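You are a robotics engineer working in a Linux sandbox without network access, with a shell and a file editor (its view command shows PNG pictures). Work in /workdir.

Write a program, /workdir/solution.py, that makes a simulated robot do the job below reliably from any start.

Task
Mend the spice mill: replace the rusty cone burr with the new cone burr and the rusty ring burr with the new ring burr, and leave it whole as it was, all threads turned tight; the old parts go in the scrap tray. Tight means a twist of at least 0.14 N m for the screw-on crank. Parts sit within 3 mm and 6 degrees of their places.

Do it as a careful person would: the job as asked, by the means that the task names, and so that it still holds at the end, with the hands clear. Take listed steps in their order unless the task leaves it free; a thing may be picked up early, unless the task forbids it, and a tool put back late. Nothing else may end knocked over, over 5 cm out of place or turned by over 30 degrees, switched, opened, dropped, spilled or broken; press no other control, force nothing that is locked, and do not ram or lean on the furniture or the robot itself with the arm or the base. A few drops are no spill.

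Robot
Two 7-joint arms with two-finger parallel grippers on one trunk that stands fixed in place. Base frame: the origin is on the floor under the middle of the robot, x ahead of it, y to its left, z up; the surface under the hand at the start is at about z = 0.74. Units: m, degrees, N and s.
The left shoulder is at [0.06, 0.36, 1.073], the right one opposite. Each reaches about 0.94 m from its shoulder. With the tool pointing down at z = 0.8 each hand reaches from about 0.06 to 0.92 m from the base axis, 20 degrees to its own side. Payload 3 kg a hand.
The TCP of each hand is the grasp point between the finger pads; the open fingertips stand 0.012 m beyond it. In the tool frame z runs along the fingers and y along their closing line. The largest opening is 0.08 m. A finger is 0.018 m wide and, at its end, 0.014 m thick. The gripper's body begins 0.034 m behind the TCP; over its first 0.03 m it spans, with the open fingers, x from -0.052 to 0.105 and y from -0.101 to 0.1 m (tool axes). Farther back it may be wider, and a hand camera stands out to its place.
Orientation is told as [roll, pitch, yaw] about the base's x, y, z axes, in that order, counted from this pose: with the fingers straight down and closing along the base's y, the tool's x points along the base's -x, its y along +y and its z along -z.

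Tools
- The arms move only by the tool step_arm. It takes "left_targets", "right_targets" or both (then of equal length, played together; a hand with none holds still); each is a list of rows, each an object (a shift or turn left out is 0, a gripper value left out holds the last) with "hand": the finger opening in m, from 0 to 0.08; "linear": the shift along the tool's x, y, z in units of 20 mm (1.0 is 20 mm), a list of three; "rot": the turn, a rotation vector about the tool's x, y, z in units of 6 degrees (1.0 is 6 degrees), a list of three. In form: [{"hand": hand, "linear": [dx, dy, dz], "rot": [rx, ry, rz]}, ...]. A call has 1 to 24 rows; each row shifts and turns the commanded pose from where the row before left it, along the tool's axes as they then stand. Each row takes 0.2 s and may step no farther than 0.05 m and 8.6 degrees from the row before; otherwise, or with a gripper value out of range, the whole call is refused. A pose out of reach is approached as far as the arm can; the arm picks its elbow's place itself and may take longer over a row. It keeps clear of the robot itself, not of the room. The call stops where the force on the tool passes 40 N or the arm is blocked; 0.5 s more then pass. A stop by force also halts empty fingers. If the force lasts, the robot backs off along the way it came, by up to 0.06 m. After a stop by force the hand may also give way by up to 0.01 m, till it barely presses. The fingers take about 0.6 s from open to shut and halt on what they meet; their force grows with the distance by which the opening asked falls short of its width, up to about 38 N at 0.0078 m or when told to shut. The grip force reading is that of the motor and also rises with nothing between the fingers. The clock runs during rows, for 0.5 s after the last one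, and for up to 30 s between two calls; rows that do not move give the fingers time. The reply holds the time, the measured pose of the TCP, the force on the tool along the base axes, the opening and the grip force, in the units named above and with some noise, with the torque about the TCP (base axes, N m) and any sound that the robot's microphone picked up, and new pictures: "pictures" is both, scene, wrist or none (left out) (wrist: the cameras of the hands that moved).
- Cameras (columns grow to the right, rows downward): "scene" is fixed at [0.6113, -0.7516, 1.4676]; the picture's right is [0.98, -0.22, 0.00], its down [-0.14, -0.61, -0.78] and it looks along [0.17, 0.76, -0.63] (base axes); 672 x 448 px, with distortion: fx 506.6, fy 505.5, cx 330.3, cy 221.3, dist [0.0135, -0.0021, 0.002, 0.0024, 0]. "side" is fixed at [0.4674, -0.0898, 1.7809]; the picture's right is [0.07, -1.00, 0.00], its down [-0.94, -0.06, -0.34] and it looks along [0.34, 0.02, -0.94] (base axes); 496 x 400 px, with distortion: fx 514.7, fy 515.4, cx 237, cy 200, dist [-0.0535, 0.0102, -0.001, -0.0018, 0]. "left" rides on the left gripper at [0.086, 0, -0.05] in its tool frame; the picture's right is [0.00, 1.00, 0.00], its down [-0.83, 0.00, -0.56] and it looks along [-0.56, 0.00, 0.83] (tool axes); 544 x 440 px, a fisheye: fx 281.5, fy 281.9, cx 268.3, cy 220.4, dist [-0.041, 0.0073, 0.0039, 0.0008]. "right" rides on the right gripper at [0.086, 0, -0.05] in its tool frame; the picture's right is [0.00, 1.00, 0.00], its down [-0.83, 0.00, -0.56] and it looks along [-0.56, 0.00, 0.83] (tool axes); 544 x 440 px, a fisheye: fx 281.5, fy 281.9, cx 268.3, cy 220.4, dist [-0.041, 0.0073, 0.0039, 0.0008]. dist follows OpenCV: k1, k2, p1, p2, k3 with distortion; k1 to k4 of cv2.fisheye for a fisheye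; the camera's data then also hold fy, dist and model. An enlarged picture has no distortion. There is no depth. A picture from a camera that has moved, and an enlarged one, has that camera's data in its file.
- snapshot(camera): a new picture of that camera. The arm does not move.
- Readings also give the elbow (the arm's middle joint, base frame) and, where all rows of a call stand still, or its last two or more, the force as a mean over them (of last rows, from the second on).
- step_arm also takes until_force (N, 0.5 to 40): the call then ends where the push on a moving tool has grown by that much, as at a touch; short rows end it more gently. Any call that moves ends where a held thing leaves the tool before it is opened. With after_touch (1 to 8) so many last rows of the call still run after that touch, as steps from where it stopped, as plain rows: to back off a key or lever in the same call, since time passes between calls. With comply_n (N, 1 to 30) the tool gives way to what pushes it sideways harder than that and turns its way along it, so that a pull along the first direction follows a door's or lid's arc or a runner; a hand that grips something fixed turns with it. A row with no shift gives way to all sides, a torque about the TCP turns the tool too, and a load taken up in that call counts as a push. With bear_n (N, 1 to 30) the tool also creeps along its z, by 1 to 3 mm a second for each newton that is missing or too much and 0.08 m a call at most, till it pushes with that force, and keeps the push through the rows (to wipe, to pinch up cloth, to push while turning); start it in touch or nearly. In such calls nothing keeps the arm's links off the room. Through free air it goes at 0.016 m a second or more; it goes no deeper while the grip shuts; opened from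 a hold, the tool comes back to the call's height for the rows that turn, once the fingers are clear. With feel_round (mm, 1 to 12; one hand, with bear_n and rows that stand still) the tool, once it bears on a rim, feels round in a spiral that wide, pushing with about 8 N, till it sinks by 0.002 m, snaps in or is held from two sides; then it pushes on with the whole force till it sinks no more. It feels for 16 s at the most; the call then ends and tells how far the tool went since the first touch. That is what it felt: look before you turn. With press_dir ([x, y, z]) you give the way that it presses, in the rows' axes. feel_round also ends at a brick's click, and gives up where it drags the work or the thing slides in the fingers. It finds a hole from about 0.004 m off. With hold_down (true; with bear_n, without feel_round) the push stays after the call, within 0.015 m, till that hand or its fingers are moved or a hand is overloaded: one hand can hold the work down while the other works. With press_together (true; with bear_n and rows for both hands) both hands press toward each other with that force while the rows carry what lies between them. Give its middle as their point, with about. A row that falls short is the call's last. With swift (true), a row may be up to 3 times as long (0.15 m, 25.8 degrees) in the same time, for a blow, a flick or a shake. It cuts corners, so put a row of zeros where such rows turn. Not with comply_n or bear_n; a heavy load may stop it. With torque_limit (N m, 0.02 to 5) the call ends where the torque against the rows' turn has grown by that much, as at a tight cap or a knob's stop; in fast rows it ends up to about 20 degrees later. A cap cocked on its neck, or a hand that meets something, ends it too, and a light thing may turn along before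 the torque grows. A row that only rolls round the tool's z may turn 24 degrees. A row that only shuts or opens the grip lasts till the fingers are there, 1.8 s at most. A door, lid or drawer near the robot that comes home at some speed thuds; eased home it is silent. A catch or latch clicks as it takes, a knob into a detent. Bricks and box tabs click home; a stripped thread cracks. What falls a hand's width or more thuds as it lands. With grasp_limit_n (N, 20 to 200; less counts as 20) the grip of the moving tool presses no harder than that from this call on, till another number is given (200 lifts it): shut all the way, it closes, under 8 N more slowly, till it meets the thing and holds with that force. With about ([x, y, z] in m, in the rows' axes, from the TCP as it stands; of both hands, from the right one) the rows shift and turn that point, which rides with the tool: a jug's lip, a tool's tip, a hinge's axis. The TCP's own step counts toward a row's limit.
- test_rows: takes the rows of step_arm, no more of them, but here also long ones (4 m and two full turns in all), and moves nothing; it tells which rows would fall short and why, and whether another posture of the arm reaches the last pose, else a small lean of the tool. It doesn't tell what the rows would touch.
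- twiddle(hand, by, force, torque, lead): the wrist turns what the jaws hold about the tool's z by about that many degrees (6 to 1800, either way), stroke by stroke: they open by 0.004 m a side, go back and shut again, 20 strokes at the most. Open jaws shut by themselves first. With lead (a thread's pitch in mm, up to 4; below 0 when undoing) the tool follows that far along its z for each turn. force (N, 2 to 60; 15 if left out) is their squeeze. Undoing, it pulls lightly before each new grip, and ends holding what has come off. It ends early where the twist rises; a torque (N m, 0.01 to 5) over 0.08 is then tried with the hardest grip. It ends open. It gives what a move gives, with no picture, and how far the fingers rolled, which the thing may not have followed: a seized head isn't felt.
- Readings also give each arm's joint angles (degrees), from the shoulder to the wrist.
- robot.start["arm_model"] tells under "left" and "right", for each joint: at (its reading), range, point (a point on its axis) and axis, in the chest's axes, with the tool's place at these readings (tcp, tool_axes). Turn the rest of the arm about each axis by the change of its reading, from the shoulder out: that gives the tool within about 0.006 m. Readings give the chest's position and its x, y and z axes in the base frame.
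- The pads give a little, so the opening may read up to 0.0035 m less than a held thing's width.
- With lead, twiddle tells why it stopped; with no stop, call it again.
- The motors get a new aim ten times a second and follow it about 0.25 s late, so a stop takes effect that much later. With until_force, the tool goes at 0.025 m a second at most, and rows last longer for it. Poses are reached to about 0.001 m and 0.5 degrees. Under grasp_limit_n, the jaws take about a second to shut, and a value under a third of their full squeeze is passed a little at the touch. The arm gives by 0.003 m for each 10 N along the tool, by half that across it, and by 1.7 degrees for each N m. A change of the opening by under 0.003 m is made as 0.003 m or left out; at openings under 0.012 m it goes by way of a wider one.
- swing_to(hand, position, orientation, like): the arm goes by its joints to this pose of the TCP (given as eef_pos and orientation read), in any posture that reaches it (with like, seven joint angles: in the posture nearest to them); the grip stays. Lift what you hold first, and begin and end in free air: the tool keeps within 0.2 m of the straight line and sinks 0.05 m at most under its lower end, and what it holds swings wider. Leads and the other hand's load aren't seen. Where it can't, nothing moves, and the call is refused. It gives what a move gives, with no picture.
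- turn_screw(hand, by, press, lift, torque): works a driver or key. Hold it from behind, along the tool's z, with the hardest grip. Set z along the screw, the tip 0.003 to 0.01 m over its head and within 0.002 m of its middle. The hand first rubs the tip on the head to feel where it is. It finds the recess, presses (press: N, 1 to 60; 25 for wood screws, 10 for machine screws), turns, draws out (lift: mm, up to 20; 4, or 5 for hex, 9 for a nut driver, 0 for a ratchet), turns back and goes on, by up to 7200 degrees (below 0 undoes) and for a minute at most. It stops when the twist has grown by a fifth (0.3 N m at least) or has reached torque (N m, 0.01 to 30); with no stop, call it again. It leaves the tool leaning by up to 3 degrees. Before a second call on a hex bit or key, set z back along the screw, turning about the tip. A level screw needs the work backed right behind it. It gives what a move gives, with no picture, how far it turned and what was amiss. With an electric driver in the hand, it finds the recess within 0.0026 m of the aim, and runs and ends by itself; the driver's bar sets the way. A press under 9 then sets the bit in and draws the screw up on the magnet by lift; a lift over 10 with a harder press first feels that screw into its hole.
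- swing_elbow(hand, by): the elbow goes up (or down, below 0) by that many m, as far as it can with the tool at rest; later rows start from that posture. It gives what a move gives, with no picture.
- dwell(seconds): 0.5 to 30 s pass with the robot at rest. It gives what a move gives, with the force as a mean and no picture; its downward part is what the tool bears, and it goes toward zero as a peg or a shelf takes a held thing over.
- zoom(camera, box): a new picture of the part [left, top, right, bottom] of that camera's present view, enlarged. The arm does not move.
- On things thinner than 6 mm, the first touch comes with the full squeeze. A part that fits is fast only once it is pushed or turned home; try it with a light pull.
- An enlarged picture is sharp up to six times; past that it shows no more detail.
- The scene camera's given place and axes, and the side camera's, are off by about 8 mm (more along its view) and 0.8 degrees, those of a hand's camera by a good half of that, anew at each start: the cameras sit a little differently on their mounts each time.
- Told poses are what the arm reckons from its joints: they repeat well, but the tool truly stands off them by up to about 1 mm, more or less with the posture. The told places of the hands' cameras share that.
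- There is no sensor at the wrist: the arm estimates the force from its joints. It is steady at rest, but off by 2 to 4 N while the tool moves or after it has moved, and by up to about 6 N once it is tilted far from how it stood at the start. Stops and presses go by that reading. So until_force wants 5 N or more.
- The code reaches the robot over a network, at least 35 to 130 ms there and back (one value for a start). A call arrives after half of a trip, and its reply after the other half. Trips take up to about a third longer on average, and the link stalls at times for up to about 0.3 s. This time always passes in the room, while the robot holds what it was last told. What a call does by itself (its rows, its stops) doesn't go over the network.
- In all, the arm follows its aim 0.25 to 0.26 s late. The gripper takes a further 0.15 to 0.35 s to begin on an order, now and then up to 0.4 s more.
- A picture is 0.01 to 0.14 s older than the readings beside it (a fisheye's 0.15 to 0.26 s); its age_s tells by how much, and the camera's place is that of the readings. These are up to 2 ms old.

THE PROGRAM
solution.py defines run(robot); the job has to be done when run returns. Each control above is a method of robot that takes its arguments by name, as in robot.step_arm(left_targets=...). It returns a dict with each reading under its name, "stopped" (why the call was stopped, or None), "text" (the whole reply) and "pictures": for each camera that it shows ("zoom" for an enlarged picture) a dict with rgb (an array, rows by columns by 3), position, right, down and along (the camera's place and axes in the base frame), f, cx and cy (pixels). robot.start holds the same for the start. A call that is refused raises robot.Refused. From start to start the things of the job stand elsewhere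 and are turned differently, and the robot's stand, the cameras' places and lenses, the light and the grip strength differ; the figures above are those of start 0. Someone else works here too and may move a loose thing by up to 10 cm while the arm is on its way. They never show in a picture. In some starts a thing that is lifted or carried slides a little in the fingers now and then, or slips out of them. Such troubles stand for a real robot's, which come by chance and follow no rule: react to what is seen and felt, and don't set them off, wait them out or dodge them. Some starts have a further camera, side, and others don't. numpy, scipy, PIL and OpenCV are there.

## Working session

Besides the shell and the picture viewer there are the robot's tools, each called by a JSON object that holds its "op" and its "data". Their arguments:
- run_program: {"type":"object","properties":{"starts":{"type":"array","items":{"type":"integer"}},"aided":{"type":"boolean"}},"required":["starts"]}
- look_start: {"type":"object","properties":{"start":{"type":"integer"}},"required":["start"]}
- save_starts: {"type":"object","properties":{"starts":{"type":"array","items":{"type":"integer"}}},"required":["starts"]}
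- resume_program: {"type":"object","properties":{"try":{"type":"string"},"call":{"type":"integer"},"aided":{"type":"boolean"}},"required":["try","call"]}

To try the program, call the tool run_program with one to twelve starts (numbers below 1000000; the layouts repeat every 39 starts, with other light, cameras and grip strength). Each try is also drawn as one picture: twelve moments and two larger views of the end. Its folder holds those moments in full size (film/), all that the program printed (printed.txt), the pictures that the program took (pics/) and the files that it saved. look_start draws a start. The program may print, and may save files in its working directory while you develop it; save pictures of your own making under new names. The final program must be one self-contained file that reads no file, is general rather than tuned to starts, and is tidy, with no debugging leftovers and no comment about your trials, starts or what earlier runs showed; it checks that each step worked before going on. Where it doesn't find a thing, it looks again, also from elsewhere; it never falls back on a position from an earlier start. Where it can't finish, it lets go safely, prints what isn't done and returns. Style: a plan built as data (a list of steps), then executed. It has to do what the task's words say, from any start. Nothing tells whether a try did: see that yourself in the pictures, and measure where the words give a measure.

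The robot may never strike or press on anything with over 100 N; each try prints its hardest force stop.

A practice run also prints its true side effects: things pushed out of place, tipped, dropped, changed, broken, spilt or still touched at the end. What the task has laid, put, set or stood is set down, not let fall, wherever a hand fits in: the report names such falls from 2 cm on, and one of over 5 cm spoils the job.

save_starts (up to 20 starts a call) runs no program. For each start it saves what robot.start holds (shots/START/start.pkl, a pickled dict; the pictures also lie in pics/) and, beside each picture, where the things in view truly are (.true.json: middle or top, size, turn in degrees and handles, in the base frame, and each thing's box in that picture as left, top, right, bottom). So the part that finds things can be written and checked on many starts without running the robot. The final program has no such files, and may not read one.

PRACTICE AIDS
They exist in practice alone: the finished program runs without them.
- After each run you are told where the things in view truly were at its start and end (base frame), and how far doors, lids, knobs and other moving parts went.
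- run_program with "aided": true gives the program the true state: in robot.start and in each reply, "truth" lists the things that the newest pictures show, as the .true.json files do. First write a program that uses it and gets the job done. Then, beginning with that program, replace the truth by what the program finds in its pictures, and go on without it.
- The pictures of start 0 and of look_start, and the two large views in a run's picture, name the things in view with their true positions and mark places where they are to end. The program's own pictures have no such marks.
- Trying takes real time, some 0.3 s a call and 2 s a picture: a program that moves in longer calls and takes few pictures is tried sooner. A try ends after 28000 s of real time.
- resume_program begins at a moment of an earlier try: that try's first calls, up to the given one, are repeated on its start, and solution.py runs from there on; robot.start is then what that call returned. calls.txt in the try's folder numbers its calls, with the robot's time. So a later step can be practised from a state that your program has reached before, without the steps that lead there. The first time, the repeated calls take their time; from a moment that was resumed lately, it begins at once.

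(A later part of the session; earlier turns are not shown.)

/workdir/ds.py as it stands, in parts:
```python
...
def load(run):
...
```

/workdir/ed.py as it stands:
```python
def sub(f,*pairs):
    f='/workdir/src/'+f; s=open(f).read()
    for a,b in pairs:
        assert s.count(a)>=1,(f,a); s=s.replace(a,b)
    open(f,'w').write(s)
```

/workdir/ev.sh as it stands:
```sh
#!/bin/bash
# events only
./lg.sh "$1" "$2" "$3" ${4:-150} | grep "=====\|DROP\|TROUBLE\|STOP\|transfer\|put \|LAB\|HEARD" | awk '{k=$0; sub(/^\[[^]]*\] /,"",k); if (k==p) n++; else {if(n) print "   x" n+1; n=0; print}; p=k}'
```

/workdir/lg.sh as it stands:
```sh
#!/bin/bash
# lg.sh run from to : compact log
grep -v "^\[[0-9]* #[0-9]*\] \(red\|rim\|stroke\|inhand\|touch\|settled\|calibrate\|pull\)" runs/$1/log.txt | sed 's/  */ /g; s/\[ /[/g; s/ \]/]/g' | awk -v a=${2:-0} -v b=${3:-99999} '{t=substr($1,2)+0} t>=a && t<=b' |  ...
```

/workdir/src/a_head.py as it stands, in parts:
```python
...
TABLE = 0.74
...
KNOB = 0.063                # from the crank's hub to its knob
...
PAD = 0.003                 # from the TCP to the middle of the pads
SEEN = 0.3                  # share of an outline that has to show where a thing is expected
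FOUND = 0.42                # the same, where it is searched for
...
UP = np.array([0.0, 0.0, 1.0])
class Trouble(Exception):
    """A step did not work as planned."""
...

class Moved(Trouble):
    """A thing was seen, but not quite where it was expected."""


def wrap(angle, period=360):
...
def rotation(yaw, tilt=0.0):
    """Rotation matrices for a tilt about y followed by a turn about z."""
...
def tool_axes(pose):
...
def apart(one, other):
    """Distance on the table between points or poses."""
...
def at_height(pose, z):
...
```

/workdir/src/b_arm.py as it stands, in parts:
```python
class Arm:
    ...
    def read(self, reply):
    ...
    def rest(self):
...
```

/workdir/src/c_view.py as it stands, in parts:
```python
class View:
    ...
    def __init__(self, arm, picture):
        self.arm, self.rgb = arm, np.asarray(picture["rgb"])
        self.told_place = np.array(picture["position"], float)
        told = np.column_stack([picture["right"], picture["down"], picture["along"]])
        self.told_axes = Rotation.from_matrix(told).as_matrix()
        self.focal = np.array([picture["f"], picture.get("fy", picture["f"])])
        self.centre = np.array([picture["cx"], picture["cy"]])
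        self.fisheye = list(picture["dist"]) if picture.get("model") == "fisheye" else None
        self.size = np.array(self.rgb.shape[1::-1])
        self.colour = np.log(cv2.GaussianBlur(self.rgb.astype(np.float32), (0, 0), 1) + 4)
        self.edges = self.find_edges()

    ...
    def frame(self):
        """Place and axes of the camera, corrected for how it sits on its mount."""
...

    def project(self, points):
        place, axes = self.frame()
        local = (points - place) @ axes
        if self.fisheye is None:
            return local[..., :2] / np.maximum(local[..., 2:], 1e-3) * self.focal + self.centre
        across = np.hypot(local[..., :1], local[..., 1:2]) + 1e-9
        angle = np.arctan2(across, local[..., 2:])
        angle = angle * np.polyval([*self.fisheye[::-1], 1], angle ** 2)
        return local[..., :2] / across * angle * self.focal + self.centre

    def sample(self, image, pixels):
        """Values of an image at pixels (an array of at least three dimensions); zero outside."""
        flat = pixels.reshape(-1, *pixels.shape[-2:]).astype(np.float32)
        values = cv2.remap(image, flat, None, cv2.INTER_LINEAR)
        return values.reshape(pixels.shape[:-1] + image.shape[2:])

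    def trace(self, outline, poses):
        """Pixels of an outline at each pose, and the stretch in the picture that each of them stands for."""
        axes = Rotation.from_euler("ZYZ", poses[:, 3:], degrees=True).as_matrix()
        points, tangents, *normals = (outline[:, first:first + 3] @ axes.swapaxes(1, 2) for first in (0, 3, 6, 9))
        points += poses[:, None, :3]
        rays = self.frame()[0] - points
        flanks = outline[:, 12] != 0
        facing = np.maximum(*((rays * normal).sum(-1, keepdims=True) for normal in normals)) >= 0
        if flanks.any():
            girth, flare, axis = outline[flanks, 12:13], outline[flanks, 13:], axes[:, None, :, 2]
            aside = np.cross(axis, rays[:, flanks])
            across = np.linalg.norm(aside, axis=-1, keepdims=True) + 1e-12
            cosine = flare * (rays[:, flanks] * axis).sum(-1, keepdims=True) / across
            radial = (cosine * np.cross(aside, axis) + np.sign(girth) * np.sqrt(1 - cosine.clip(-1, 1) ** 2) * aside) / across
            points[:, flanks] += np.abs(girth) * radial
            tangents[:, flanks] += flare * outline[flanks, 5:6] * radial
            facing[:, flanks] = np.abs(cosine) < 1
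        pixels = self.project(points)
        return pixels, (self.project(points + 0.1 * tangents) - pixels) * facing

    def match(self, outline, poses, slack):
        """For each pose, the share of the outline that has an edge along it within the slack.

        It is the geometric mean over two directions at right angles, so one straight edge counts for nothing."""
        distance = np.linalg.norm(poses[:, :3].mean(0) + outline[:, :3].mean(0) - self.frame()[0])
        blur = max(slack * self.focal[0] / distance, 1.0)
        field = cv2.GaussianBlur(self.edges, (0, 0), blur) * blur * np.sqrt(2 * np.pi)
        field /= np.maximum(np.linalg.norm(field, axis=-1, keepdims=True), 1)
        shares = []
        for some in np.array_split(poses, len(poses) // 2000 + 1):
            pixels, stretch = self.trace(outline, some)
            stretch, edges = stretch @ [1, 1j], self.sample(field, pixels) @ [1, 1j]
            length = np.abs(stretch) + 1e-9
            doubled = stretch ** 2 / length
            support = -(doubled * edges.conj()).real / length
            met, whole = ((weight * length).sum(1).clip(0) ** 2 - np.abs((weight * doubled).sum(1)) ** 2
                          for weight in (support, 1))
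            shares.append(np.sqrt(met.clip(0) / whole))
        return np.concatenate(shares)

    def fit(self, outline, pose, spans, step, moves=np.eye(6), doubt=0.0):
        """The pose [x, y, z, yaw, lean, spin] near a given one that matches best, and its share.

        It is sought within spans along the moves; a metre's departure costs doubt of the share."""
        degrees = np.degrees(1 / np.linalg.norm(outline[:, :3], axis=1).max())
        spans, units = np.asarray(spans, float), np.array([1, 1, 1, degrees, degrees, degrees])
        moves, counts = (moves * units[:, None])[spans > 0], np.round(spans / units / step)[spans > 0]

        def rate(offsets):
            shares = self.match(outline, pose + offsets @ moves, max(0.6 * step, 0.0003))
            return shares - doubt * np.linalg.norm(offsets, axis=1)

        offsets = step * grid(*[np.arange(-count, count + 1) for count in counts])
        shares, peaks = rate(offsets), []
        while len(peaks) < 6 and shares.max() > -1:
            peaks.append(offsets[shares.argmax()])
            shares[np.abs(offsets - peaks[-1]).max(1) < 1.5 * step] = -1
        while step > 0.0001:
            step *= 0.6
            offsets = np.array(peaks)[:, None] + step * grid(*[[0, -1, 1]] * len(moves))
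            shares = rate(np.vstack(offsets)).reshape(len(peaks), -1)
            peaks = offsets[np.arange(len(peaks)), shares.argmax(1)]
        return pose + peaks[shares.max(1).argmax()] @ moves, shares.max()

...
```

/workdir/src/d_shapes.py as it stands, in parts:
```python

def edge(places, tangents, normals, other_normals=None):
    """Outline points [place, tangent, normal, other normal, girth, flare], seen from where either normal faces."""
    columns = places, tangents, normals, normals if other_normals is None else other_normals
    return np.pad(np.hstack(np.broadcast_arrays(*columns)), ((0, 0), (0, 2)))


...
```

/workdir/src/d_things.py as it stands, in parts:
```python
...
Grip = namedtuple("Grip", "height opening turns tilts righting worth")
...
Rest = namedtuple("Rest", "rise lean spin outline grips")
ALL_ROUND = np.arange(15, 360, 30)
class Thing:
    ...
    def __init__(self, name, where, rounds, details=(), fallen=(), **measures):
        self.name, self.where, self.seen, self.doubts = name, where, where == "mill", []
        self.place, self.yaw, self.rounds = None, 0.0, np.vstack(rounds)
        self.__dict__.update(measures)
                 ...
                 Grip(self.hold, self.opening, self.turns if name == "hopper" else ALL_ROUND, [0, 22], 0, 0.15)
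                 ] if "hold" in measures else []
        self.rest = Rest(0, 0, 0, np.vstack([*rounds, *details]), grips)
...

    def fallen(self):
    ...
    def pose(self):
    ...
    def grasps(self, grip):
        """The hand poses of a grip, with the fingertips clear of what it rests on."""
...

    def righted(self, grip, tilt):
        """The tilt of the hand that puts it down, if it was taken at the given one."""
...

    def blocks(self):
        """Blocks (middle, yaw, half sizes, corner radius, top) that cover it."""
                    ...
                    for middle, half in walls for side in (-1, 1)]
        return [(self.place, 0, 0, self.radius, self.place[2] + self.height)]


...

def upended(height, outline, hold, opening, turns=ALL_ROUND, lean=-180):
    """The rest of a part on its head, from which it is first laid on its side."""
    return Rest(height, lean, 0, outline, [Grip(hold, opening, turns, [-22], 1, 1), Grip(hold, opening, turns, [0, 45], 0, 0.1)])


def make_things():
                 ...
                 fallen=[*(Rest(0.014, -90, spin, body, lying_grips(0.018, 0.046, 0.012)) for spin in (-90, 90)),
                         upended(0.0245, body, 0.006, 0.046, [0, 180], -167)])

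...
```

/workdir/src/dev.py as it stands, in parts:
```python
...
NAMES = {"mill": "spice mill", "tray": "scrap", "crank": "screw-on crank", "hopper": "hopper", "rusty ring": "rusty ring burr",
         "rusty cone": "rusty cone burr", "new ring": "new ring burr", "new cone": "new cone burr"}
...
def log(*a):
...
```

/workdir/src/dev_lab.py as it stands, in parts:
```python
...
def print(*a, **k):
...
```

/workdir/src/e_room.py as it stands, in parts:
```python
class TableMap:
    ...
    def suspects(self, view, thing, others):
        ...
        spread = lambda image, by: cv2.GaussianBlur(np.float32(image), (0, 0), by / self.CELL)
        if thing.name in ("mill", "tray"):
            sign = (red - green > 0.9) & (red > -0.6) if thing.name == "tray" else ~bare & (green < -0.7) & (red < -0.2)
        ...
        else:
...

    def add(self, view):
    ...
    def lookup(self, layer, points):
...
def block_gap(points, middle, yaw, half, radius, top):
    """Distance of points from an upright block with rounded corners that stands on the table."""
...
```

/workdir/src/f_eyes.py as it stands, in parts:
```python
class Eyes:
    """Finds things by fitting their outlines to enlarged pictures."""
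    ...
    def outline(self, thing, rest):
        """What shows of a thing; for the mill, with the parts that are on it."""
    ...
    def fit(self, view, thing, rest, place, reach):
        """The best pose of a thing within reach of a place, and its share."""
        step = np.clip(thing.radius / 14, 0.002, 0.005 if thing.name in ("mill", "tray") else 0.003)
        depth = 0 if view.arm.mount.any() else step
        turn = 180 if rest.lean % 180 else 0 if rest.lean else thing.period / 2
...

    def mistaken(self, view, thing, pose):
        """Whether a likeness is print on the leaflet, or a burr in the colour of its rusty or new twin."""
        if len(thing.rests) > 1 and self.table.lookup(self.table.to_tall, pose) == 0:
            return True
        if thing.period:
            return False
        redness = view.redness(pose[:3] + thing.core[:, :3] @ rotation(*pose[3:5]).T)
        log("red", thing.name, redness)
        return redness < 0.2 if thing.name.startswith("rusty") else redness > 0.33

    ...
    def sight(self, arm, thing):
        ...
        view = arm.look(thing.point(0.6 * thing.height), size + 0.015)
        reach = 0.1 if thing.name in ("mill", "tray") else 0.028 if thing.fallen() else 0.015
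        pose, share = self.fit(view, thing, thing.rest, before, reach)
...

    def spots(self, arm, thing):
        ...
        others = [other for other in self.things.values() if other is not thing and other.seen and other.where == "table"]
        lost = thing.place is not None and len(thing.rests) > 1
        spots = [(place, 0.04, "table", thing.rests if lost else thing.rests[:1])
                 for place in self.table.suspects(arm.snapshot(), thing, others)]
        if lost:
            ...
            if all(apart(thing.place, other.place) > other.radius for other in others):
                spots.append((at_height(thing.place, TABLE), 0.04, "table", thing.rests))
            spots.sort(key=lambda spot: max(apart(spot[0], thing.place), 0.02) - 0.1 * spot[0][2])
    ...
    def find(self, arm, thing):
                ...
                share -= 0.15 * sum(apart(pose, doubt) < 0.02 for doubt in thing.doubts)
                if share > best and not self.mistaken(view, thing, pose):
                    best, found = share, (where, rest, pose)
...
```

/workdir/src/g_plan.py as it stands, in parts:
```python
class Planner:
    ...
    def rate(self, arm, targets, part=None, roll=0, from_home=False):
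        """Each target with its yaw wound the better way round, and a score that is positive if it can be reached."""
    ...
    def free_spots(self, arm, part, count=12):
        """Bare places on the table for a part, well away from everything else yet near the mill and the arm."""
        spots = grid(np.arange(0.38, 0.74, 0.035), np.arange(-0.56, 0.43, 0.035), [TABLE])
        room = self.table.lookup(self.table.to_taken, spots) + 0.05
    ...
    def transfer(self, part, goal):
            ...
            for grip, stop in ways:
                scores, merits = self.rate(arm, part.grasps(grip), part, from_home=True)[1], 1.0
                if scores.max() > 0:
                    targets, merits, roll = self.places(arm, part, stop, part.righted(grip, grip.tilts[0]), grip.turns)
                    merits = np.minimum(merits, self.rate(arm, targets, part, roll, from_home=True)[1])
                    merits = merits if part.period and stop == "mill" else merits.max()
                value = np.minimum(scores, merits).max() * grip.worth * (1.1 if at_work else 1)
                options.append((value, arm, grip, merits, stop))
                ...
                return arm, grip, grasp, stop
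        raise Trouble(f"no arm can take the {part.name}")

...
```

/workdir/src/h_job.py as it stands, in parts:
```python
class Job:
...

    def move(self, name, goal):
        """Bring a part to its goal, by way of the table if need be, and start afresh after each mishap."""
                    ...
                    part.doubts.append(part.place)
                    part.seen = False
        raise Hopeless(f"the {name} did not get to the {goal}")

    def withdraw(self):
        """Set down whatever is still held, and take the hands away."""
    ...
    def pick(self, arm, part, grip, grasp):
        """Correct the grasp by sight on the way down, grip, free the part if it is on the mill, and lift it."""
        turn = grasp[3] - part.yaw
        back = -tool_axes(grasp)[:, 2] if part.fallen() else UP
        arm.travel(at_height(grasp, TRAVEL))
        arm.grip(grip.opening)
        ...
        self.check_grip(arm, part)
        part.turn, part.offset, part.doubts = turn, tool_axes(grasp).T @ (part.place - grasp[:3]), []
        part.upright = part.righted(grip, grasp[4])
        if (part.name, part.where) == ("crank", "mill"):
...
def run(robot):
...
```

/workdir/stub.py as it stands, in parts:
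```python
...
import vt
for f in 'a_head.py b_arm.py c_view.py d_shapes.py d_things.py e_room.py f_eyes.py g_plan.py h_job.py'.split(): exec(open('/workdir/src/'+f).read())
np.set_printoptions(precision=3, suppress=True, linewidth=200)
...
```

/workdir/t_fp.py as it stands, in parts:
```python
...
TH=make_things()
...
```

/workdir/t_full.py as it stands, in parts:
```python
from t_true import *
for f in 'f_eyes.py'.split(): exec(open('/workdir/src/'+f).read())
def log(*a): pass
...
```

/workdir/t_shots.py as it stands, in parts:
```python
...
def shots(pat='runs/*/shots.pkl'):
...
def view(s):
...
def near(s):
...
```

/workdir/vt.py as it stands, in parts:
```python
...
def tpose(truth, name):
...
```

View /workdir/m2.png

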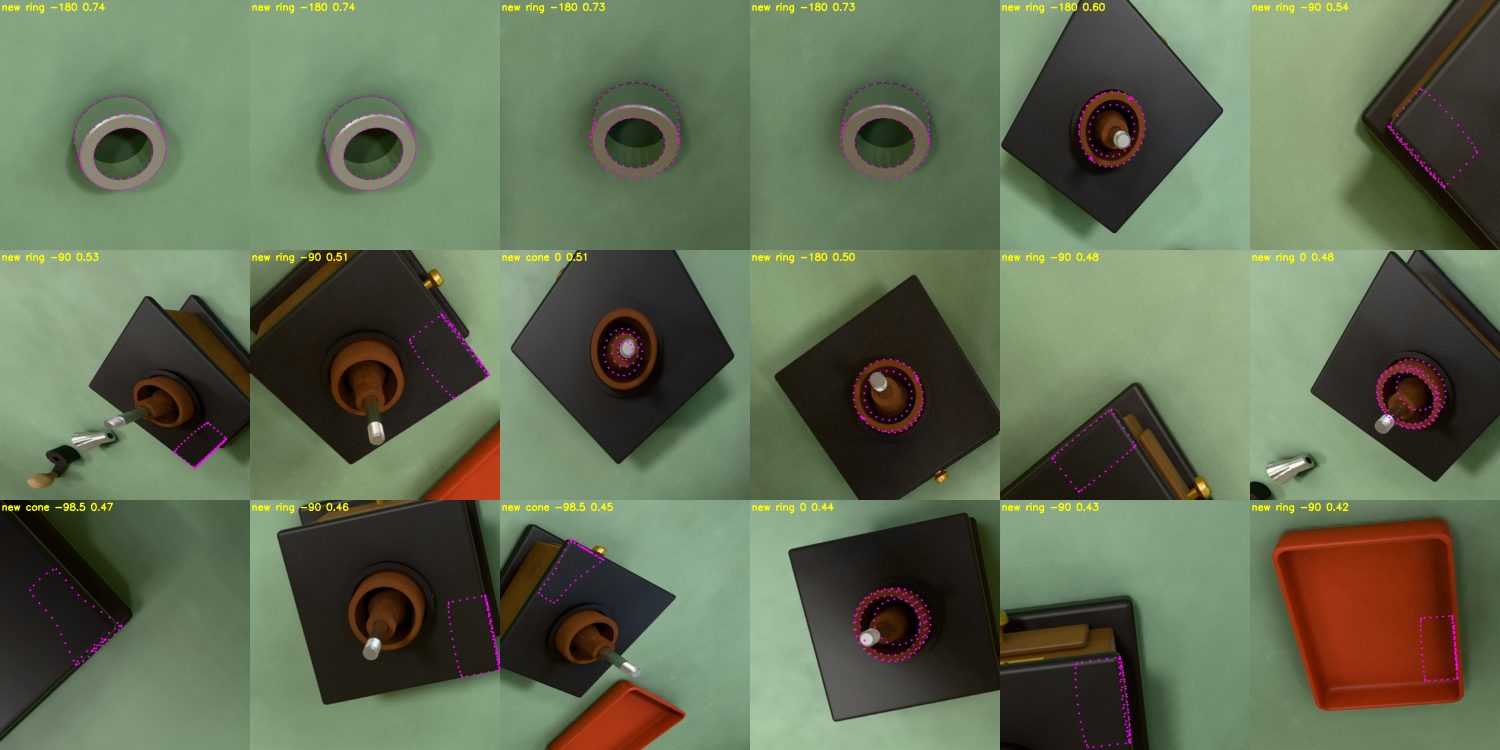

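```bash
cd /workdir; kill -- -$(cat /tmp/bash_jobs.1000/23a25bea65f9/pid) 2>/dev/null; cat > /tmp/e.py <<'EOF'
import sys; sys.path.insert(0,'/workdir')
from ed import sub
s=open('/workdir/src/c_view.py').read()
a=s.index('    def trace('); b=s.index('    def fit(')
s=s[:a]+'''    def trace(self, outline, poses):
        """Pixels of an outline at each pose, and the stretch in the picture that each of them stands for."""
        axes = np.float32(Rotation.from_euler("ZYZ", poses[:, 3:], degrees=True).as_matrix())
        place, view_axes = self.frame()
        camera = np.float32((place - poses[:, None, :3]) @ axes)
        points, tangents, *normals = (outline[:, first:first + 3] for first in (0, 3, 6, 9))
        facing = np.maximum(*(camera[:, 0] @ normal.T - (points * normal).sum(1) for normal in normals))
        facing = facing > GRAZING * np.linalg.norm(camera, axis=-1)
        points, tangents = (np.tile(vectors, (len(poses), 1, 1)) for vectors in (points, tangents))
        flanks = outline[:, 12] != 0
        girth, flare = outline[flanks, 12:].T
        x, y, z = np.moveaxis(camera - outline[flanks, :3], -1, 0)
        cosine = flare * z / (np.hypot(x, y) + 1e-9)
        bearing = np.arctan2(y, x) + np.sign(girth) * np.arccos(cosine.clip(-1, 1))
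        radial = np.dstack([np.cos(bearing), np.sin(bearing)])
        points[:, flanks, :2] += np.abs(girth)[:, None] * radial
        tangents[:, flanks, :2] += (flare * outline[flanks, 5])[:, None] * radial
        facing[:, flanks] = np.abs(cosine) < 1
        turn = axes.swapaxes(1, 2) @ np.float32(view_axes)
        pixels, ahead = (self.pixels((spots - camera) @ turn) for spots in (points, points + 0.1 * tangents))
        return pixels, (ahead - pixels) * facing[..., None]

    def match(self, outline, poses, slack):
        """For each pose, the share of the outline that has an edge along it within the slack.

        It is the geometric mean over two directions at right angles, so one straight edge counts for nothing."""
        distance = np.linalg.norm(poses[:, :3].mean(0) + outline[:, :3].mean(0) - self.frame()[0])
        blur = max(slack * self.focal[0] / distance, 1.0)
        field = cv2.GaussianBlur(self.edges, (0, 0), blur) * float(blur * np.sqrt(2 * np.pi))
        field /= np.maximum(np.linalg.norm(field, axis=-1, keepdims=True), 1)
        shares = []
        for some in np.array_split(poses, len(poses) // 500 + 1):
            pixels, stretch = self.trace(np.float32(outline), some)
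            stretch, edges = (pairs.view(np.complex64)[..., 0] for pairs in (stretch, self.sample(field, pixels)))
            length = np.abs(stretch) + 1e-9
            doubled = stretch ** 2 / length
            support = -(doubled * edges.conj()).real / length
            met, whole = ((weight * length).sum(1).clip(0) ** 2 - np.abs((weight * doubled).sum(1)) ** 2
                          for weight in (support, 1))
            shares.append(np.sqrt(met.clip(0) / (whole + 1e-6)))
        return np.concatenate(shares)

'''+s[b:]
a=s.index('    def project('); b=s.index('    def sample(')
s=s[:a]+'''    def project(self, points):
        place, axes = self.frame()
        return self.pixels((points - place) @ axes)

    def pixels(self, local):
        """Pixels of points that are given in the camera's axes."""
        if self.fisheye is None:
            return local[..., :2] / np.maximum(local[..., 2:], 1e-3) * self.focal + self.centre
        across = np.hypot(local[..., :1], local[..., 1:2]) + 1e-9
        angle = np.arctan2(across, local[..., 2:])
        angle = angle * np.polyval([*self.fisheye[::-1], 1], angle ** 2)
        return local[..., :2] / across * angle * self.focal + self.centre

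'''+s[b:]
s=s.replace('self.focal = np.array([','self.focal = np.float32([').replace('self.centre = np.array([','self.centre = np.float32([')
open('/workdir/src/c_view.py','w').write(s)
sub('a_head.py',('SEEN = 0.3 ','GRAZING = 0.1               # sine of the angle under which a face counts as seen edge-on\nSEEN = 0.3 '))
sub('d_shapes.py',('''    columns = places, tangents, normals, normals if other_normals is None else other_normals
    return np.pad(np.hstack(np.broadcast_arrays(*columns)), ((0, 0), (0, 2)))''','''    units = [normal / np.linalg.norm(normal, axis=-1, keepdims=True) for normal in (normals[0], normals[-1])]
    return np.pad(np.hstack(np.broadcast_arrays(places, tangents, *units)), ((0, 0), (0, 2)))'''),
('def edge(places, tangents, normals, other_normals=None):','def edge(places, tangents, *normals):'))
sub('f_eyes.py',('''        depth = 0 if''','''        step += 0.001 * (rest.lean % 180 != 0)
        depth = 0 if'''))
EOF
python3 /tmp/e.py; cat > /tmp/t.py <<'EOF'
import sys; sys.path.insert(0,'/workdir')
from t_true import *
exec(open('/workdir/src/f_eyes.py').read())
E=Eyes(TH,None); S=pickle.load(open('true.pkl','rb'))
import cProfile,pstats
def go():
  for n in ('crank','new cone','new ring'):
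    s=[s for s in S if s['name']==n and s['reach']>0.03][0]; v=view(s); th=TH[n]
    for r in th.rests:
        t=time.time(); p,sh=E.fit(v,th,r,s['place']+r.rise*UP,0.04); print(n,r.lean,round(float(sh),2),round(time.time()-t,2))
cProfile.run('go()','/tmp/p'); pstats.Stats('/tmp/p').sort_stats('tottime').print_stats(7)
EOF
OMP_NUM_THREADS=1 python3 /tmp/t.py | cut -c1-130
```

```text
crank 0 0.28 1.69
crank -90 0.22 1.15
crank -90 0.72 1.1
crank -167 0.29 1.08
new cone 0 0.17 0.09
new cone -98.5 0.64 0.88
new ring 0 0.22 0.1
new ring -180 0.26 0.1
new ring -90 0.79 0.89
Wed Dec 30 04:36:34 2026    /tmp/p

         144203 function calls in 7.239 seconds

   Ordered by: internal time
   List reduced from 158 to 7 due to restriction <7>

   ncalls  tottime  percall  cumtime  percall filename:lineno(function)
     1784    2.059    0.001    2.059    0.001 <string>:38(pixels)
      892    1.819    0.002    5.017    0.006 <string>:53(trace)
     2676    0.826    0.000    2.885    0.001 <string>:72(<genexpr>)
     6700    0.740    0.000    0.740    0.000 {method 'reduce' of 'numpy.ufunc' objects}
      892    0.545    0.001    0.545    0.001 {remap}
       72    0.410    0.006    6.865    0.095 <string>:75(match)
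       78    0.168    0.002    0.168    0.002 {GaussianBlur}
```

```bash
cd /workdir; (OMP_NUM_THREADS=1 python3 t_full.py true & OMP_NUM_THREADS=1 python3 t_full.py false; wait)
```

```text
false crank -167.0 17 [0.15, 0.2, 0.27, 0.32, 0.37]
false crank -90.0 34 [0.17, 0.2, 0.29, 0.33, 0.39]
false crank 0.0 17 [0.15, 0.19, 0.24, 0.28, 0.29]
false hopper -180.0 2 [0.04, 0.06, 0.12, 0.19, 0.2]
false hopper -67.0 2 [0.16, 0.17, 0.2, 0.23, 0.24]
false hopper 0.0 2 [0.1, 0.11, 0.13, 0.15, 0.16]
false new cone -98.5 8 [0.22, 0.27, 0.34, 0.4, 0.42]
false new cone 0.0 8 [0.1, 0.11, 0.18, 0.4, 0.51]
false new ring -180.0 18 [0.11, 0.16, 0.39, 0.73, 0.74]
false new ring -90.0 18 [0.21, 0.24, 0.26, 0.45, 0.46]
false new ring 0.0 18 [0.08, 0.12, 0.42, 0.49, 0.51]
140.87076807022095
true crank -169.0 True 6 [0.37, 0.38, 0.44, 0.53, 0.53]
true crank -90.0 False 3 [0.24, 0.24, 0.25, 0.3, 0.31]
true crank -90.0 True 67 [0.49, 0.53, 0.65, 0.72, 0.8]
true hopper -180.0 True 21 [0.54, 0.55, 0.62, 0.66, 0.67]
true hopper -67.0 True 22 [0.41, 0.53, 0.58, 0.65, 0.73]
true new cone -98.0 False 4 [0.31, 0.32, 0.44, 0.54, 0.55]
true new cone -98.0 True 33 [0.43, 0.51, 0.61, 0.76, 0.81]
true new ring -180.0 True 17 [0.45, 0.66, 0.74, 0.84, 0.9]
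true new ring -90.0 True 27 [0.44, 0.47, 0.59, 0.71, 0.79]
403.68813967704773
```

View /workdir/m1.png

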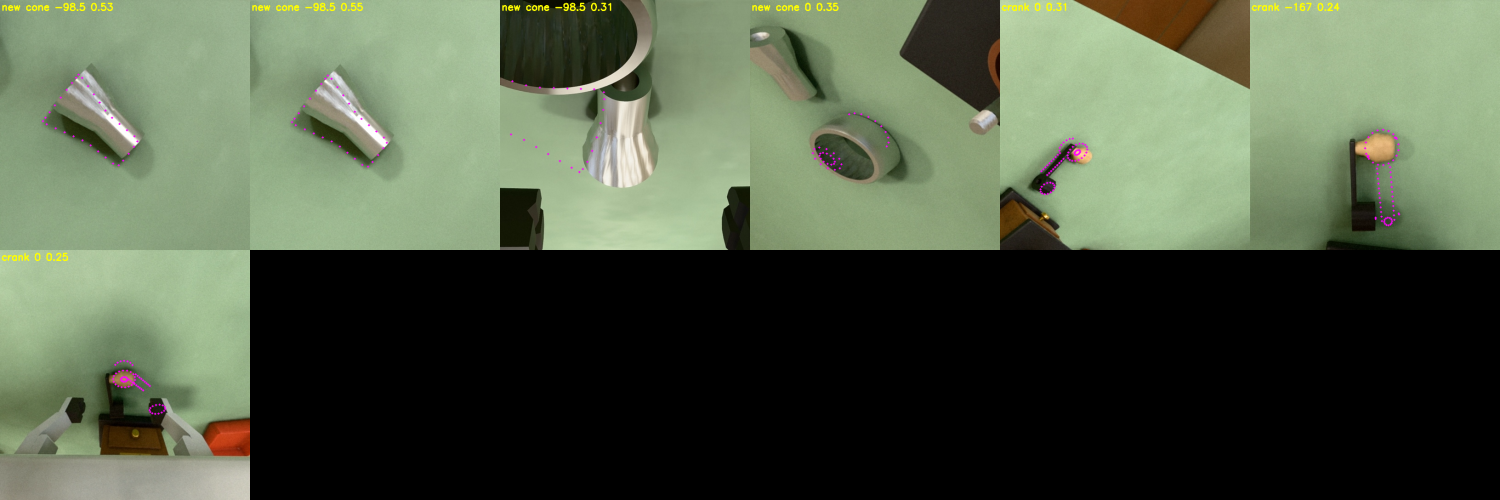

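```bash
cd /workdir; ./lg.sh 029_start16 726 752 140; echo; ./lg.sh 029_start16 1850 1925 140 | grep -v find; echo; ./ev.sh 029_start18 2300 2700 170 | head -30; grep -n "^\(38[0-9]\|39[0-9]\) " runs/029_start16/calls.txt | head -0; ls runs/029_start16/pics | grep -v json | awk -F_ '$1>=385 && $1<=425' | tr '\n' ' '
```

```text
[726 #363] put new cone table [0.45 -0.245 0.777 0. 50.]
[739 #367] STOP step_arm stopped in row 8 (right hand): the held thing left the tool; the commanded pose is now the
[751 #378] find new cone table [0.518 -0.244 0.74] 0.54 [0.509 -0.243 0.754 176.359 -98. 0.] truth [0.529, -0.244, 0.751] 99 111.0
[751 #379] transfer new cone right [0.542 -0.245 0.754 176.359 -22.] 1 1 table

[1859 #784] STOP step_arm stopped in row 8 (right hand): the held thing left the tool; the commanded pose is now the
[1859 #784] HEARD heard: thud
[1859 #784] TROUBLE the right arm was stopped: stopped in row 8 (right hand): the held thing left the tool; the commanded pose is now the me
[1865 #790] transfer new ring right [0.792 -0.247 0.762 45. -22.] 1 1 table
[1878 #793] sight new ring 0.7 [-0.062 -0.197 0. 0. 0. 0.] truth [0.791, -0.246, 0.752] 180 3.0
[1882 #797] sight new ring 0.77 [0.339 1.096 0. 0. 0. 0.] truth [0.791, -0.246, 0.752] 180 3.0
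[1894 #804] put new ring table [0.66 -0.315 0.762 40. 50.]
[1905 #807] STOP step_arm stopped in row 16 (right hand): the arm was blocked; the commanded pose is now the measure
[1918 #817] transfer new ring right [0.623 -0.338 0.762 190.2 -22.] 1 1 table

[2322 #978] transfer new cone left [0.571 -0.008 0.754 2.021 48.] -1 0.9 table
[2360 #981] TROUBLE the new cone has been moved
[2366 #984] TROUBLE no arm can take the new cone
[2431 #1011] transfer new cone left [0.571 -0.008 0.754 2.511 48.] -1 0.9 table
[2469 #1014] TROUBLE the new cone has been moved
[2475 #1017] TROUBLE no arm can take the new cone
[2545 #1045] transfer new cone left [0.571 -0.011 0.754 2.116 48.] -1 0.9 table
[2583 #1048] TROUBLE the new cone has been moved
[2590 #1051] TROUBLE no arm can take the new cone
[2654 #1077] transfer new cone left [0.571 -0.01 0.754 2.156 48.] -1 0.9 table
[2687 #1080] TROUBLE the new cone has been moved
[2694 #1083] TROUBLE no arm can take the new cone
[2694 #1083] LAB failed new cone the new cone did not get to the table
[2694 #1083] ===== new ring
[2694 #1083] transfer new ring left [0.66 -0.14 0.762 70. 45.] 0 1 table
391_zoom.png 395_zoom.png 404_zoom.png 412_zoom.png 414_zoom.png 
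```

```bash
cd /workdir; ./lg.sh 029_start18 2280 2400 150; ./ev.sh 029_start18 2780 2900 130 | head -12;  ./lg.sh 029_start18 2780 2850 150 | grep "sight\|STOP" | head; sed -n 384,402p runs/029_start16/calls.txt | tr '\n' ';'; ./ev.sh 029_start4 280 99999 110 | awk '/=====/{c=0} c++<9 || /LAB/' | head -50
```

```text
[2291 #964] find new cone table [0.533 -0.032 0.74] 0.61 [0.515 -0.03 0.754 -449.188 -98. 0.] err [-146.02 110.519 14.5] tilt 0
[2291 #965] find new cone mill [0.467 0.03 0.828] 0.46 [0.467 0.032 0.828 -450.714 0. 0.] err [-193.597 173.123 88.] tilt 0
[2291 #966] find new cone table [0.467 0.03 0.828] 0.42 [0.467 0.032 0.828 -450.714 0. 0.] err [-193.504 173.279 88.] tilt 0
[2291 #966] find new cone table [0.467 0.03 0.828] 0.37 [0.491 -0.027 0.842 -445.823 -98. 0.] err [-169.871 113.923 102.5] tilt 0
[2291 #967] find new cone table [0.646 -0.104 0.74] 0.57 [0.661 -0.138 0.74 -450.714 0. 0.] err [-0.17 2.515 0.] tilt 0
[2291 #968] find new cone table [0.782 -0.14 0.74] 0.46 [0.821 -0.15 0.754 -471.687 -98. 0.] err [160.204 -8.844 14.5] tilt 0
[2322 #972] find new cone table [0.533 -0.032 0.74] 0.5 [0.537 -0.009 0.754 -537.979 -98. 0.] err [-123.633 132.282 14.5] tilt 0
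[2322 #973] find new cone mill [0.467 0.03 0.828] 0.53 [0.467 0.032 0.828 -450.714 0. 0.] err [-194.113 172.835 88.] tilt 0
[2322 #974] find new cone table [0.467 0.03 0.828] 0.48 [0.467 0.032 0.828 -450.714 0. 0.] err [-194.202 172.706 88.] tilt 0
[2322 #976] find new cone table [0.534 0.1 0.74] 0.49 [0.523 0.106 0.754 -627.121 -98. 0.] err [-138.279 247.156 14.5] tilt 0
[2322 #978] find new cone table [0.574 0.1 0.74] 0.44 [0.532 0.088 0.754 -533.12 -98. 0.] err [-129.414 229.156 14.5] tilt 0
[2322 #978] transfer new cone left [0.571 -0.008 0.754 2.021 48.] -1 0.9 table
[2360 #981] sight new cone 0.39 [-3.356 -23.035 0. 88.803 0. 0.] err [-126.989 109.247 14.5] tilt 0
[2360 #981] TROUBLE the new cone has been moved
[2366 #984] TROUBLE no arm can take the new cone
[2373 #991] find new cone mill [0.467 0.03 0.828] 0.68 [0.468 0.032 0.828 -449.176 0. 0.] err [-193.424 172.631 88.] tilt 0
[2373 #992] find new cone table [0.467 0.03 0.828] 0.51 [0.468 0.032 0.828 -449.176 0. 0.] err [-193.345 172.732 88.] tilt 0
[2373 #992] find new cone table [0.467 0.03 0.828] 0.36 [0.517 -0.023 0.842 -449.962 -98. 0.] err [-144.092 117.567 102.5] tilt 0
[2373 #993] find new cone table [0.634 -0.112 0.74] 0.45 [0.66 -0.14 0.74 -449.176 0. 0.] err [-0.896 1.444 0.] tilt 0
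[2400 #997] find new cone table [0.534 -0.032 0.74] 0.62 [0.516 -0.031 0.754 -446.68 -98. 0.] err [-144.833 109.82 14.5] tilt 0
[2400 #998] find new cone mill [0.467 0.03 0.828] 0.46 [0.467 0.032 0.828 -449.176 0. 0.] err [-193.919 172.989 88.] tilt 0
[2400 #999] find new cone table [0.467 0.03 0.828] 0.44 [0.467 0.032 0.828 -449.176 0. 0.] err [-193.825 173.082 88.] tilt 0
[2400 #999] find new cone table [0.467 0.03 0.828] 0.39 [0.495 -0.027 0.842 -445.416 -98. 0.] err [-165.722 113.892 102.5] tilt 0
[2400 #1000] find new cone table [0.634 -0.112 0.74] 0.58 [0.661 -0.138 0.74 -449.176 0. 0.] err [-0.342 2.515 0.] tilt 0
[2400 #1001] find new cone table [0.674 -0.104 0.74] 0.54 [0.661 -0.138 0.74 -449.176 0. 0.] err [-0.384 2.556 0.] tilt 0
[2794 #1136] LAB ok new ring
[2794 #1136] ===== crank
[2799 #1139] transfer crank right [0.662 -0.56 0.758 0.329 0.] 0 1 table
[2818 #1151] put crank table [0.66 -0.14 0.758 0. 0.]
[2827 #1154] HEARD heard: thud
[2829 #1155] DROP crank [0.659 -0.14 0.944 0.3 43.7]
[2829 #1155] TROUBLE dropped
[2843 #1166] transfer crank right [0.779 -0.28 0.754 -112.974 45.] 0 0.15 table
[2890 #1177] TROUBLE the crank is not in the right hand
[2900 #1183] transfer crank right [0.794 -0.257 0.754 -115.332 45.] 0 0.15 table
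[2792 #1135] sight new ring 0.85 [0.485 -0.276 0. 0. 0. 0.] err [0.485 0.724 0.] tilt 0
[2804 #1142] sight crank 0.67 [0.389 0.333 0. -0.094 0. 0.] err [-0.025 -0.599 0.] tilt 0
[2809 #1146] sight crank 0.68 [-0.821 -0.093 0. 0.262 0. 0.] err [-0.846 -0.692 0.] tilt 0
384 667.6 s step_arm;385 669.4 s step_arm;386 673.6 s swing_to;387 673.8 s test_rows;388 676.5 s step_arm;389 676.6 s snapshot;390 676.8 s zoom;391 681.6 s zoom;392 686.5 s zoom;393 691.4 s zoom;394 696.1 s zoom;395 702.0 s test_rows;396 707.2 s step_arm;397 708.9 s step_arm;398 709.0 s zoom;399 713.7 s step_arm;400 713.8 s zoom;401 717.5 s step_arm;402 718.7 s step_arm;[282 #179] put hopper table [0.66 -0.42 0.795 0. 0.]
[303 #192] ===== new cone
[303 #192] transfer new cone right [0.732 -0.143 0.777 -150. 45.] 0 1 table
[329 #207] put new cone table [0.45 0.105 0.777 -100. 45.]
[340 #210] HEARD heard: thud
   x2
[341 #211] DROP new cone [0.449 0.104 0.882 -100.2 -22.5]
[341 #211] TROUBLE dropped
[471 #258] LAB failed new cone the new cone is not to be found
[471 #258] ===== new ring
[471 #258] transfer new ring right [0.768 -0.256 0.762 90. 45.] 0 1 table
[507 #271] STOP step_arm stopped in row 6 (right hand): the held thing left the tool; the commanded pose is no
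[507 #271] TROUBLE the right arm was stopped: stopped in row 6 (right hand): the held thing left the tool; the
[515 #278] transfer new ring right [0.699 -0.259 0.762 195. -22.] 1 1 table
[559 #295] put new ring table [0.52 -0.56 0.762 -160. 50.]
[597 #312] transfer new ring right [0.532 -0.564 0.763 19.803 48.] -1 0.9 table
[647 #324] TROUBLE the right hand does not reach its place
[820 #369] transfer new ring right [0.776 -0.041 0.763 145.911 0.] 0 0.15 table
[2036 #661] LAB failed new ring the new ring did not get to the table
[2036 #661] ===== crank
[2036 #661] transfer crank right [0.52 -0.211 0.758 -0.05 0.] 0 1 table
[2065 #676] STOP step_arm stopped in row 7 (right hand): the held thing left the tool; the commanded pose is n
[2065 #676] TROUBLE the right arm was stopped: stopped in row 7 (right hand): the held thing left the tool; th
[2071 #685] transfer crank right [0.539 -0.147 0.758 64.337 -22.] 1 1 table
[2128 #699] put crank table [0.485 -0.56 0.758 -140. 50.]
[2157 #715] transfer crank right [0.535 -0.511 0.758 37.211 -22.] 1 1 table
[2204 #727] put crank table [0.52 -0.21 0.758 0. 50.]
[2231 #741] transfer crank right [0.507 -0.213 0.754 177.612 -22.] 1 1 table
[2940 #971] LAB failed crank the crank did not get to the table
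[2940 #971] ===== hopper
[2946 #974] transfer hopper right [0.66 -0.42 0.795 3.79 0.] 0 1 table
[2968 #988] put hopper table [0.52 -0.245 0.795 -0. 0.]
[2976 #991] HEARD heard: thud
[2978 #992] DROP hopper [0.52 -0.246 0.947 0.4 55.5]
[2978 #992] TROUBLE dropped
[2985 #998] transfer hopper right [0.524 -0.272 0.795 37.22 0.] 0 1 table
[3009 #1012] put hopper table [0.695 -0.42 0.795 0. 0.]
[3030 #1026] LAB ok hopper
[3030 #1026] ===== hopper
[3030 #1026] transfer hopper right [0.694 -0.419 0.795 -0.137 0.] 0 1 table
[3048 #1040] STOP step_arm stopped in row 4 (right hand): the held thing left the tool; the commanded pose is 
[3048 #1040] TROUBLE the right arm was stopped: stopped in row 4 (right hand): the held thing left the tool; t
[3054 #1046] transfer hopper right [0.704 -0.408 0.795 -5.276 0.] 0 1 table
[3076 #1058] put hopper table [0.555 -0.245 0.795 -0. 0.]
[3085 #1062] DROP hopper [0.556 -0.245 0.856 -0.2 47.1]
[3085 #1062] TROUBLE dropped
[3092 #1068] transfer hopper right [0.614 -0.24 0.786 1.574 50.] -1 0.5 table
[3191 #1122] LAB ok hopper
```

```bash
cd /workdir; cat > /tmp/e.py <<'EOF'
import sys; sys.path.insert(0,'/workdir')
from ed import sub
sub('f_eyes.py',
('''        """Whether a likeness is print on the leaflet, or a burr in the colour of its rusty or new twin."""
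        if len(thing.rests) > 1 and self.table.lookup(self.table.to_tall, pose) == 0:
            return True
        if thing.period:
            return False
        redness = view.redness(pose[:3] + thing.core[:, :3] @ rotation(*pose[3:5]).T)
''','''        """Whether a likeness of a part is on the leaflet, behind the mill, or in the colour of the part's twin."""
        axes = rotation(*pose[3:5])
        sight_line = np.linspace(pose[:3] + axes @ UP * part.height / 2, view.frame()[0], 60)
        if not self.table.lookup(self.table.to_tall, pose) or not block_gap(sight_line, *self.mill.blocks()[1]).min():
            return True
        if part.period:
            return False
        redness = view.redness(pose[:3] + part.core[:, :3] @ axes.T)
'''),
('def mistaken(self, view, thing, pose):','def mistaken(self, view, part, pose):'),
('''        log("red", thing.name, redness)
        return redness < 0.2 if thing.name''','''        log("red", part.name, redness)
        return redness < 0.2 if part.name'''),
('if share > best and not self.mistaken(view, thing, pose):','if share > best and not (thing.loose and self.mistaken(view, thing, pose)):'),
('''        lost = thing.place is not None and len(thing.rests) > 1
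        spots = [(place, 0.04, "table", thing.rests if lost else thing.rests[:1])
''','''        lost = thing.loose and thing.place is not None
        reach = max(thing.radius, 0.04) if lost else 0.04
        spots = [(place, reach, "table", thing.rests if lost else thing.rests[:1])
'''),
('spots.append((at_height(thing.place, TABLE), 0.04,','spots.append((at_height(thing.place, TABLE), reach,'),
('reach = 0.1 if thing.name in ("mill", "tray") else 0.028 if thing.fallen() else 0.015','reach = 0.028 if thing.fallen() else 0.015 if thing.loose else 0.1'),
('0.005 if thing.name in ("mill", "tray") else 0.003','0.003 if thing.loose else 0.005'))
sub('e_room.py',('if thing.name in ("mill", "tray"):','if not thing.loose:'))
sub('d_things.py',
('''        self.name, self.where, self.seen, self.doubts = name, where, where == "mill", []
''','''        self.name, self.where, self.seen, self.loose = name, where, where == "mill", bool(fallen)
        self.doubts, self.tried = [], []    # places and grasps that came to nothing
'''),
('] if "hold" in measures else []','] if self.loose else []'),
('''        return [(self.place, 0, 0, self.radius,''','''        if self.name == "crank" and not self.fallen():
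            middle = self.place + rotation(self.yaw) @ [KNOB / 2, 0, 0]
            return [(middle, self.yaw, (KNOB / 2, 0), 0.014, self.place[2] + self.height)]
        return [(self.place, 0, 0, self.radius,'''),
('''def upended(height, outline, hold, opening, turns=ALL_ROUND, lean=-180):
    """The rest of a part on its head, from which it is first laid on its side."""
    return Rest(height, lean, 0, outline, [Grip(hold, opening, turns, [-22], 1, 1), Grip(hold, opening, turns, [0, 45], 0, 0.1)])
''','''def upended(rise, outline, hold, opening, turns=ALL_ROUND, lean=-180):
    """The rest of a part on its head, from which it is first laid on its side."""
    return Rest(rise, lean, 0, outline, [Grip(hold, opening, turns, [-27], 1, 1),
                                         Grip(hold, opening, np.arange(0, 360, 180 // len(turns)), [0, 45], 0, 0.1)])
'''),
('np.arange(0, 360, 180 // len(turns))','np.r_[turns, np.add(turns, 180)]'),
('upended(0.0245, body, 0.006, 0.046, [0, 180], -167)','upended(0.0245, body, 0.006, 0.046, [0], -167)'),
('''    def righted(self''','''    def promise(self, grasps):
        """For each hand pose: one, or less if the like has been tried in vain."""
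        return 0.2 ** sum(np.abs(wrap(grasps[:, 3:] - tried)).max(1) < 20 for tried in self.tried)

    def righted(self'''))
sub('g_plan.py',
('''                scores, merits = self.rate(arm, part.grasps(grip), part, from_home=True)[1], 1.0
''','''                grasps = part.grasps(grip)
                scores, merits = self.rate(arm, grasps, part, from_home=True)[1], 1.0
'''),
('''                    merits = merits if part.period and stop == "mill" else merits.max()
''','''                    merits = part.promise(grasps) * (merits if part.period and stop == "mill" else merits.max())
'''),
('raise Trouble(f"no arm can take the {part.name}")','raise Blocked(f"no arm can take the {part.name}")'),
('np.arange(0.38, 0.74, 0.035)','np.arange(0.38, 0.7, 0.035)'))
sub('a_head.py',('''class Moved(Trouble):''','''class Blocked(Trouble):
    """There is no way to take a part."""


class Moved(Trouble):'''))
sub('h_job.py',
('''                    part.seen = False
        raise Hopeless''','''                    part.seen = False
                if isinstance(trouble, Blocked) and tidy:
                    self.make_room(part)
        raise Hopeless'''),
('def move(self, name, goal):','def move(self, name, goal, tidy=True):'),
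('''    def withdraw(self):''','''    def make_room(self, part):
        """Move aside the parts that stand close to one that cannot be taken."""
        part.seen = True
        for other in self.things.values():
            if other.loose and other is not part and other.where == "table" and apart(other.place, part.place) < 0.1:
                self.move(other.name, "table", tidy=False)
        part.seen = part.where == "mill"

    def withdraw(self):'''),
('''        turn = grasp[3] - part.yaw
''','''        turn = grasp[3] - part.yaw
        part.tried.append(grasp[3:].copy())
'''),
('''        part.turn, part.offset, part.doubts = turn, tool_axes(grasp).T @ (part.place - grasp[:3]), []
''','''        part.turn, part.offset = turn, tool_axes(grasp).T @ (part.place - grasp[:3])
        part.doubts, part.tried = [], []
'''))
EOF
python3 /tmp/e.py; cat > t_up.py <<'EOF'
from t_true import *
S=[s for s in shots('runs/02[89]*/shots.pkl') if near(s) and s['truth']['tilt']<3]
for name in ('new cone','new ring','crank','hopper'):
    th=TH[name]; R=[]
    for s in [s for s in S if s['name']==name]:
        v=view(s); p=tpose({NAMES[name]:s['truth']},name); body=th.rests[1].outline
        R.append([v.fit(o,p,[0.006,0.006,0,6*bool(th.period),0,0],0.002)[1] for o in (th.rest.outline,body,np.vstack([th.rest.outline,body[body[:,12]!=0]]))])
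    print(name,len(R),np.percentile(R,[0,25,50],axis=0).T.round(2).tolist())
EOF
python3 t_up.py
```

```text
new cone 32 [[0.16, 0.45, 0.54], [0.14, 0.45, 0.48], [0.14, 0.46, 0.49]]
new ring 10 [[0.59, 0.6, 0.61], [0.47, 0.47, 0.5], [0.58, 0.59, 0.6]]
crank 13 [[0.63, 0.68, 0.7], [0.45, 0.5, 0.51], [0.62, 0.68, 0.7]]
hopper 9 [[0.74, 0.83, 0.84], [0.37, 0.42, 0.42], [0.73, 0.82, 0.83]]
```

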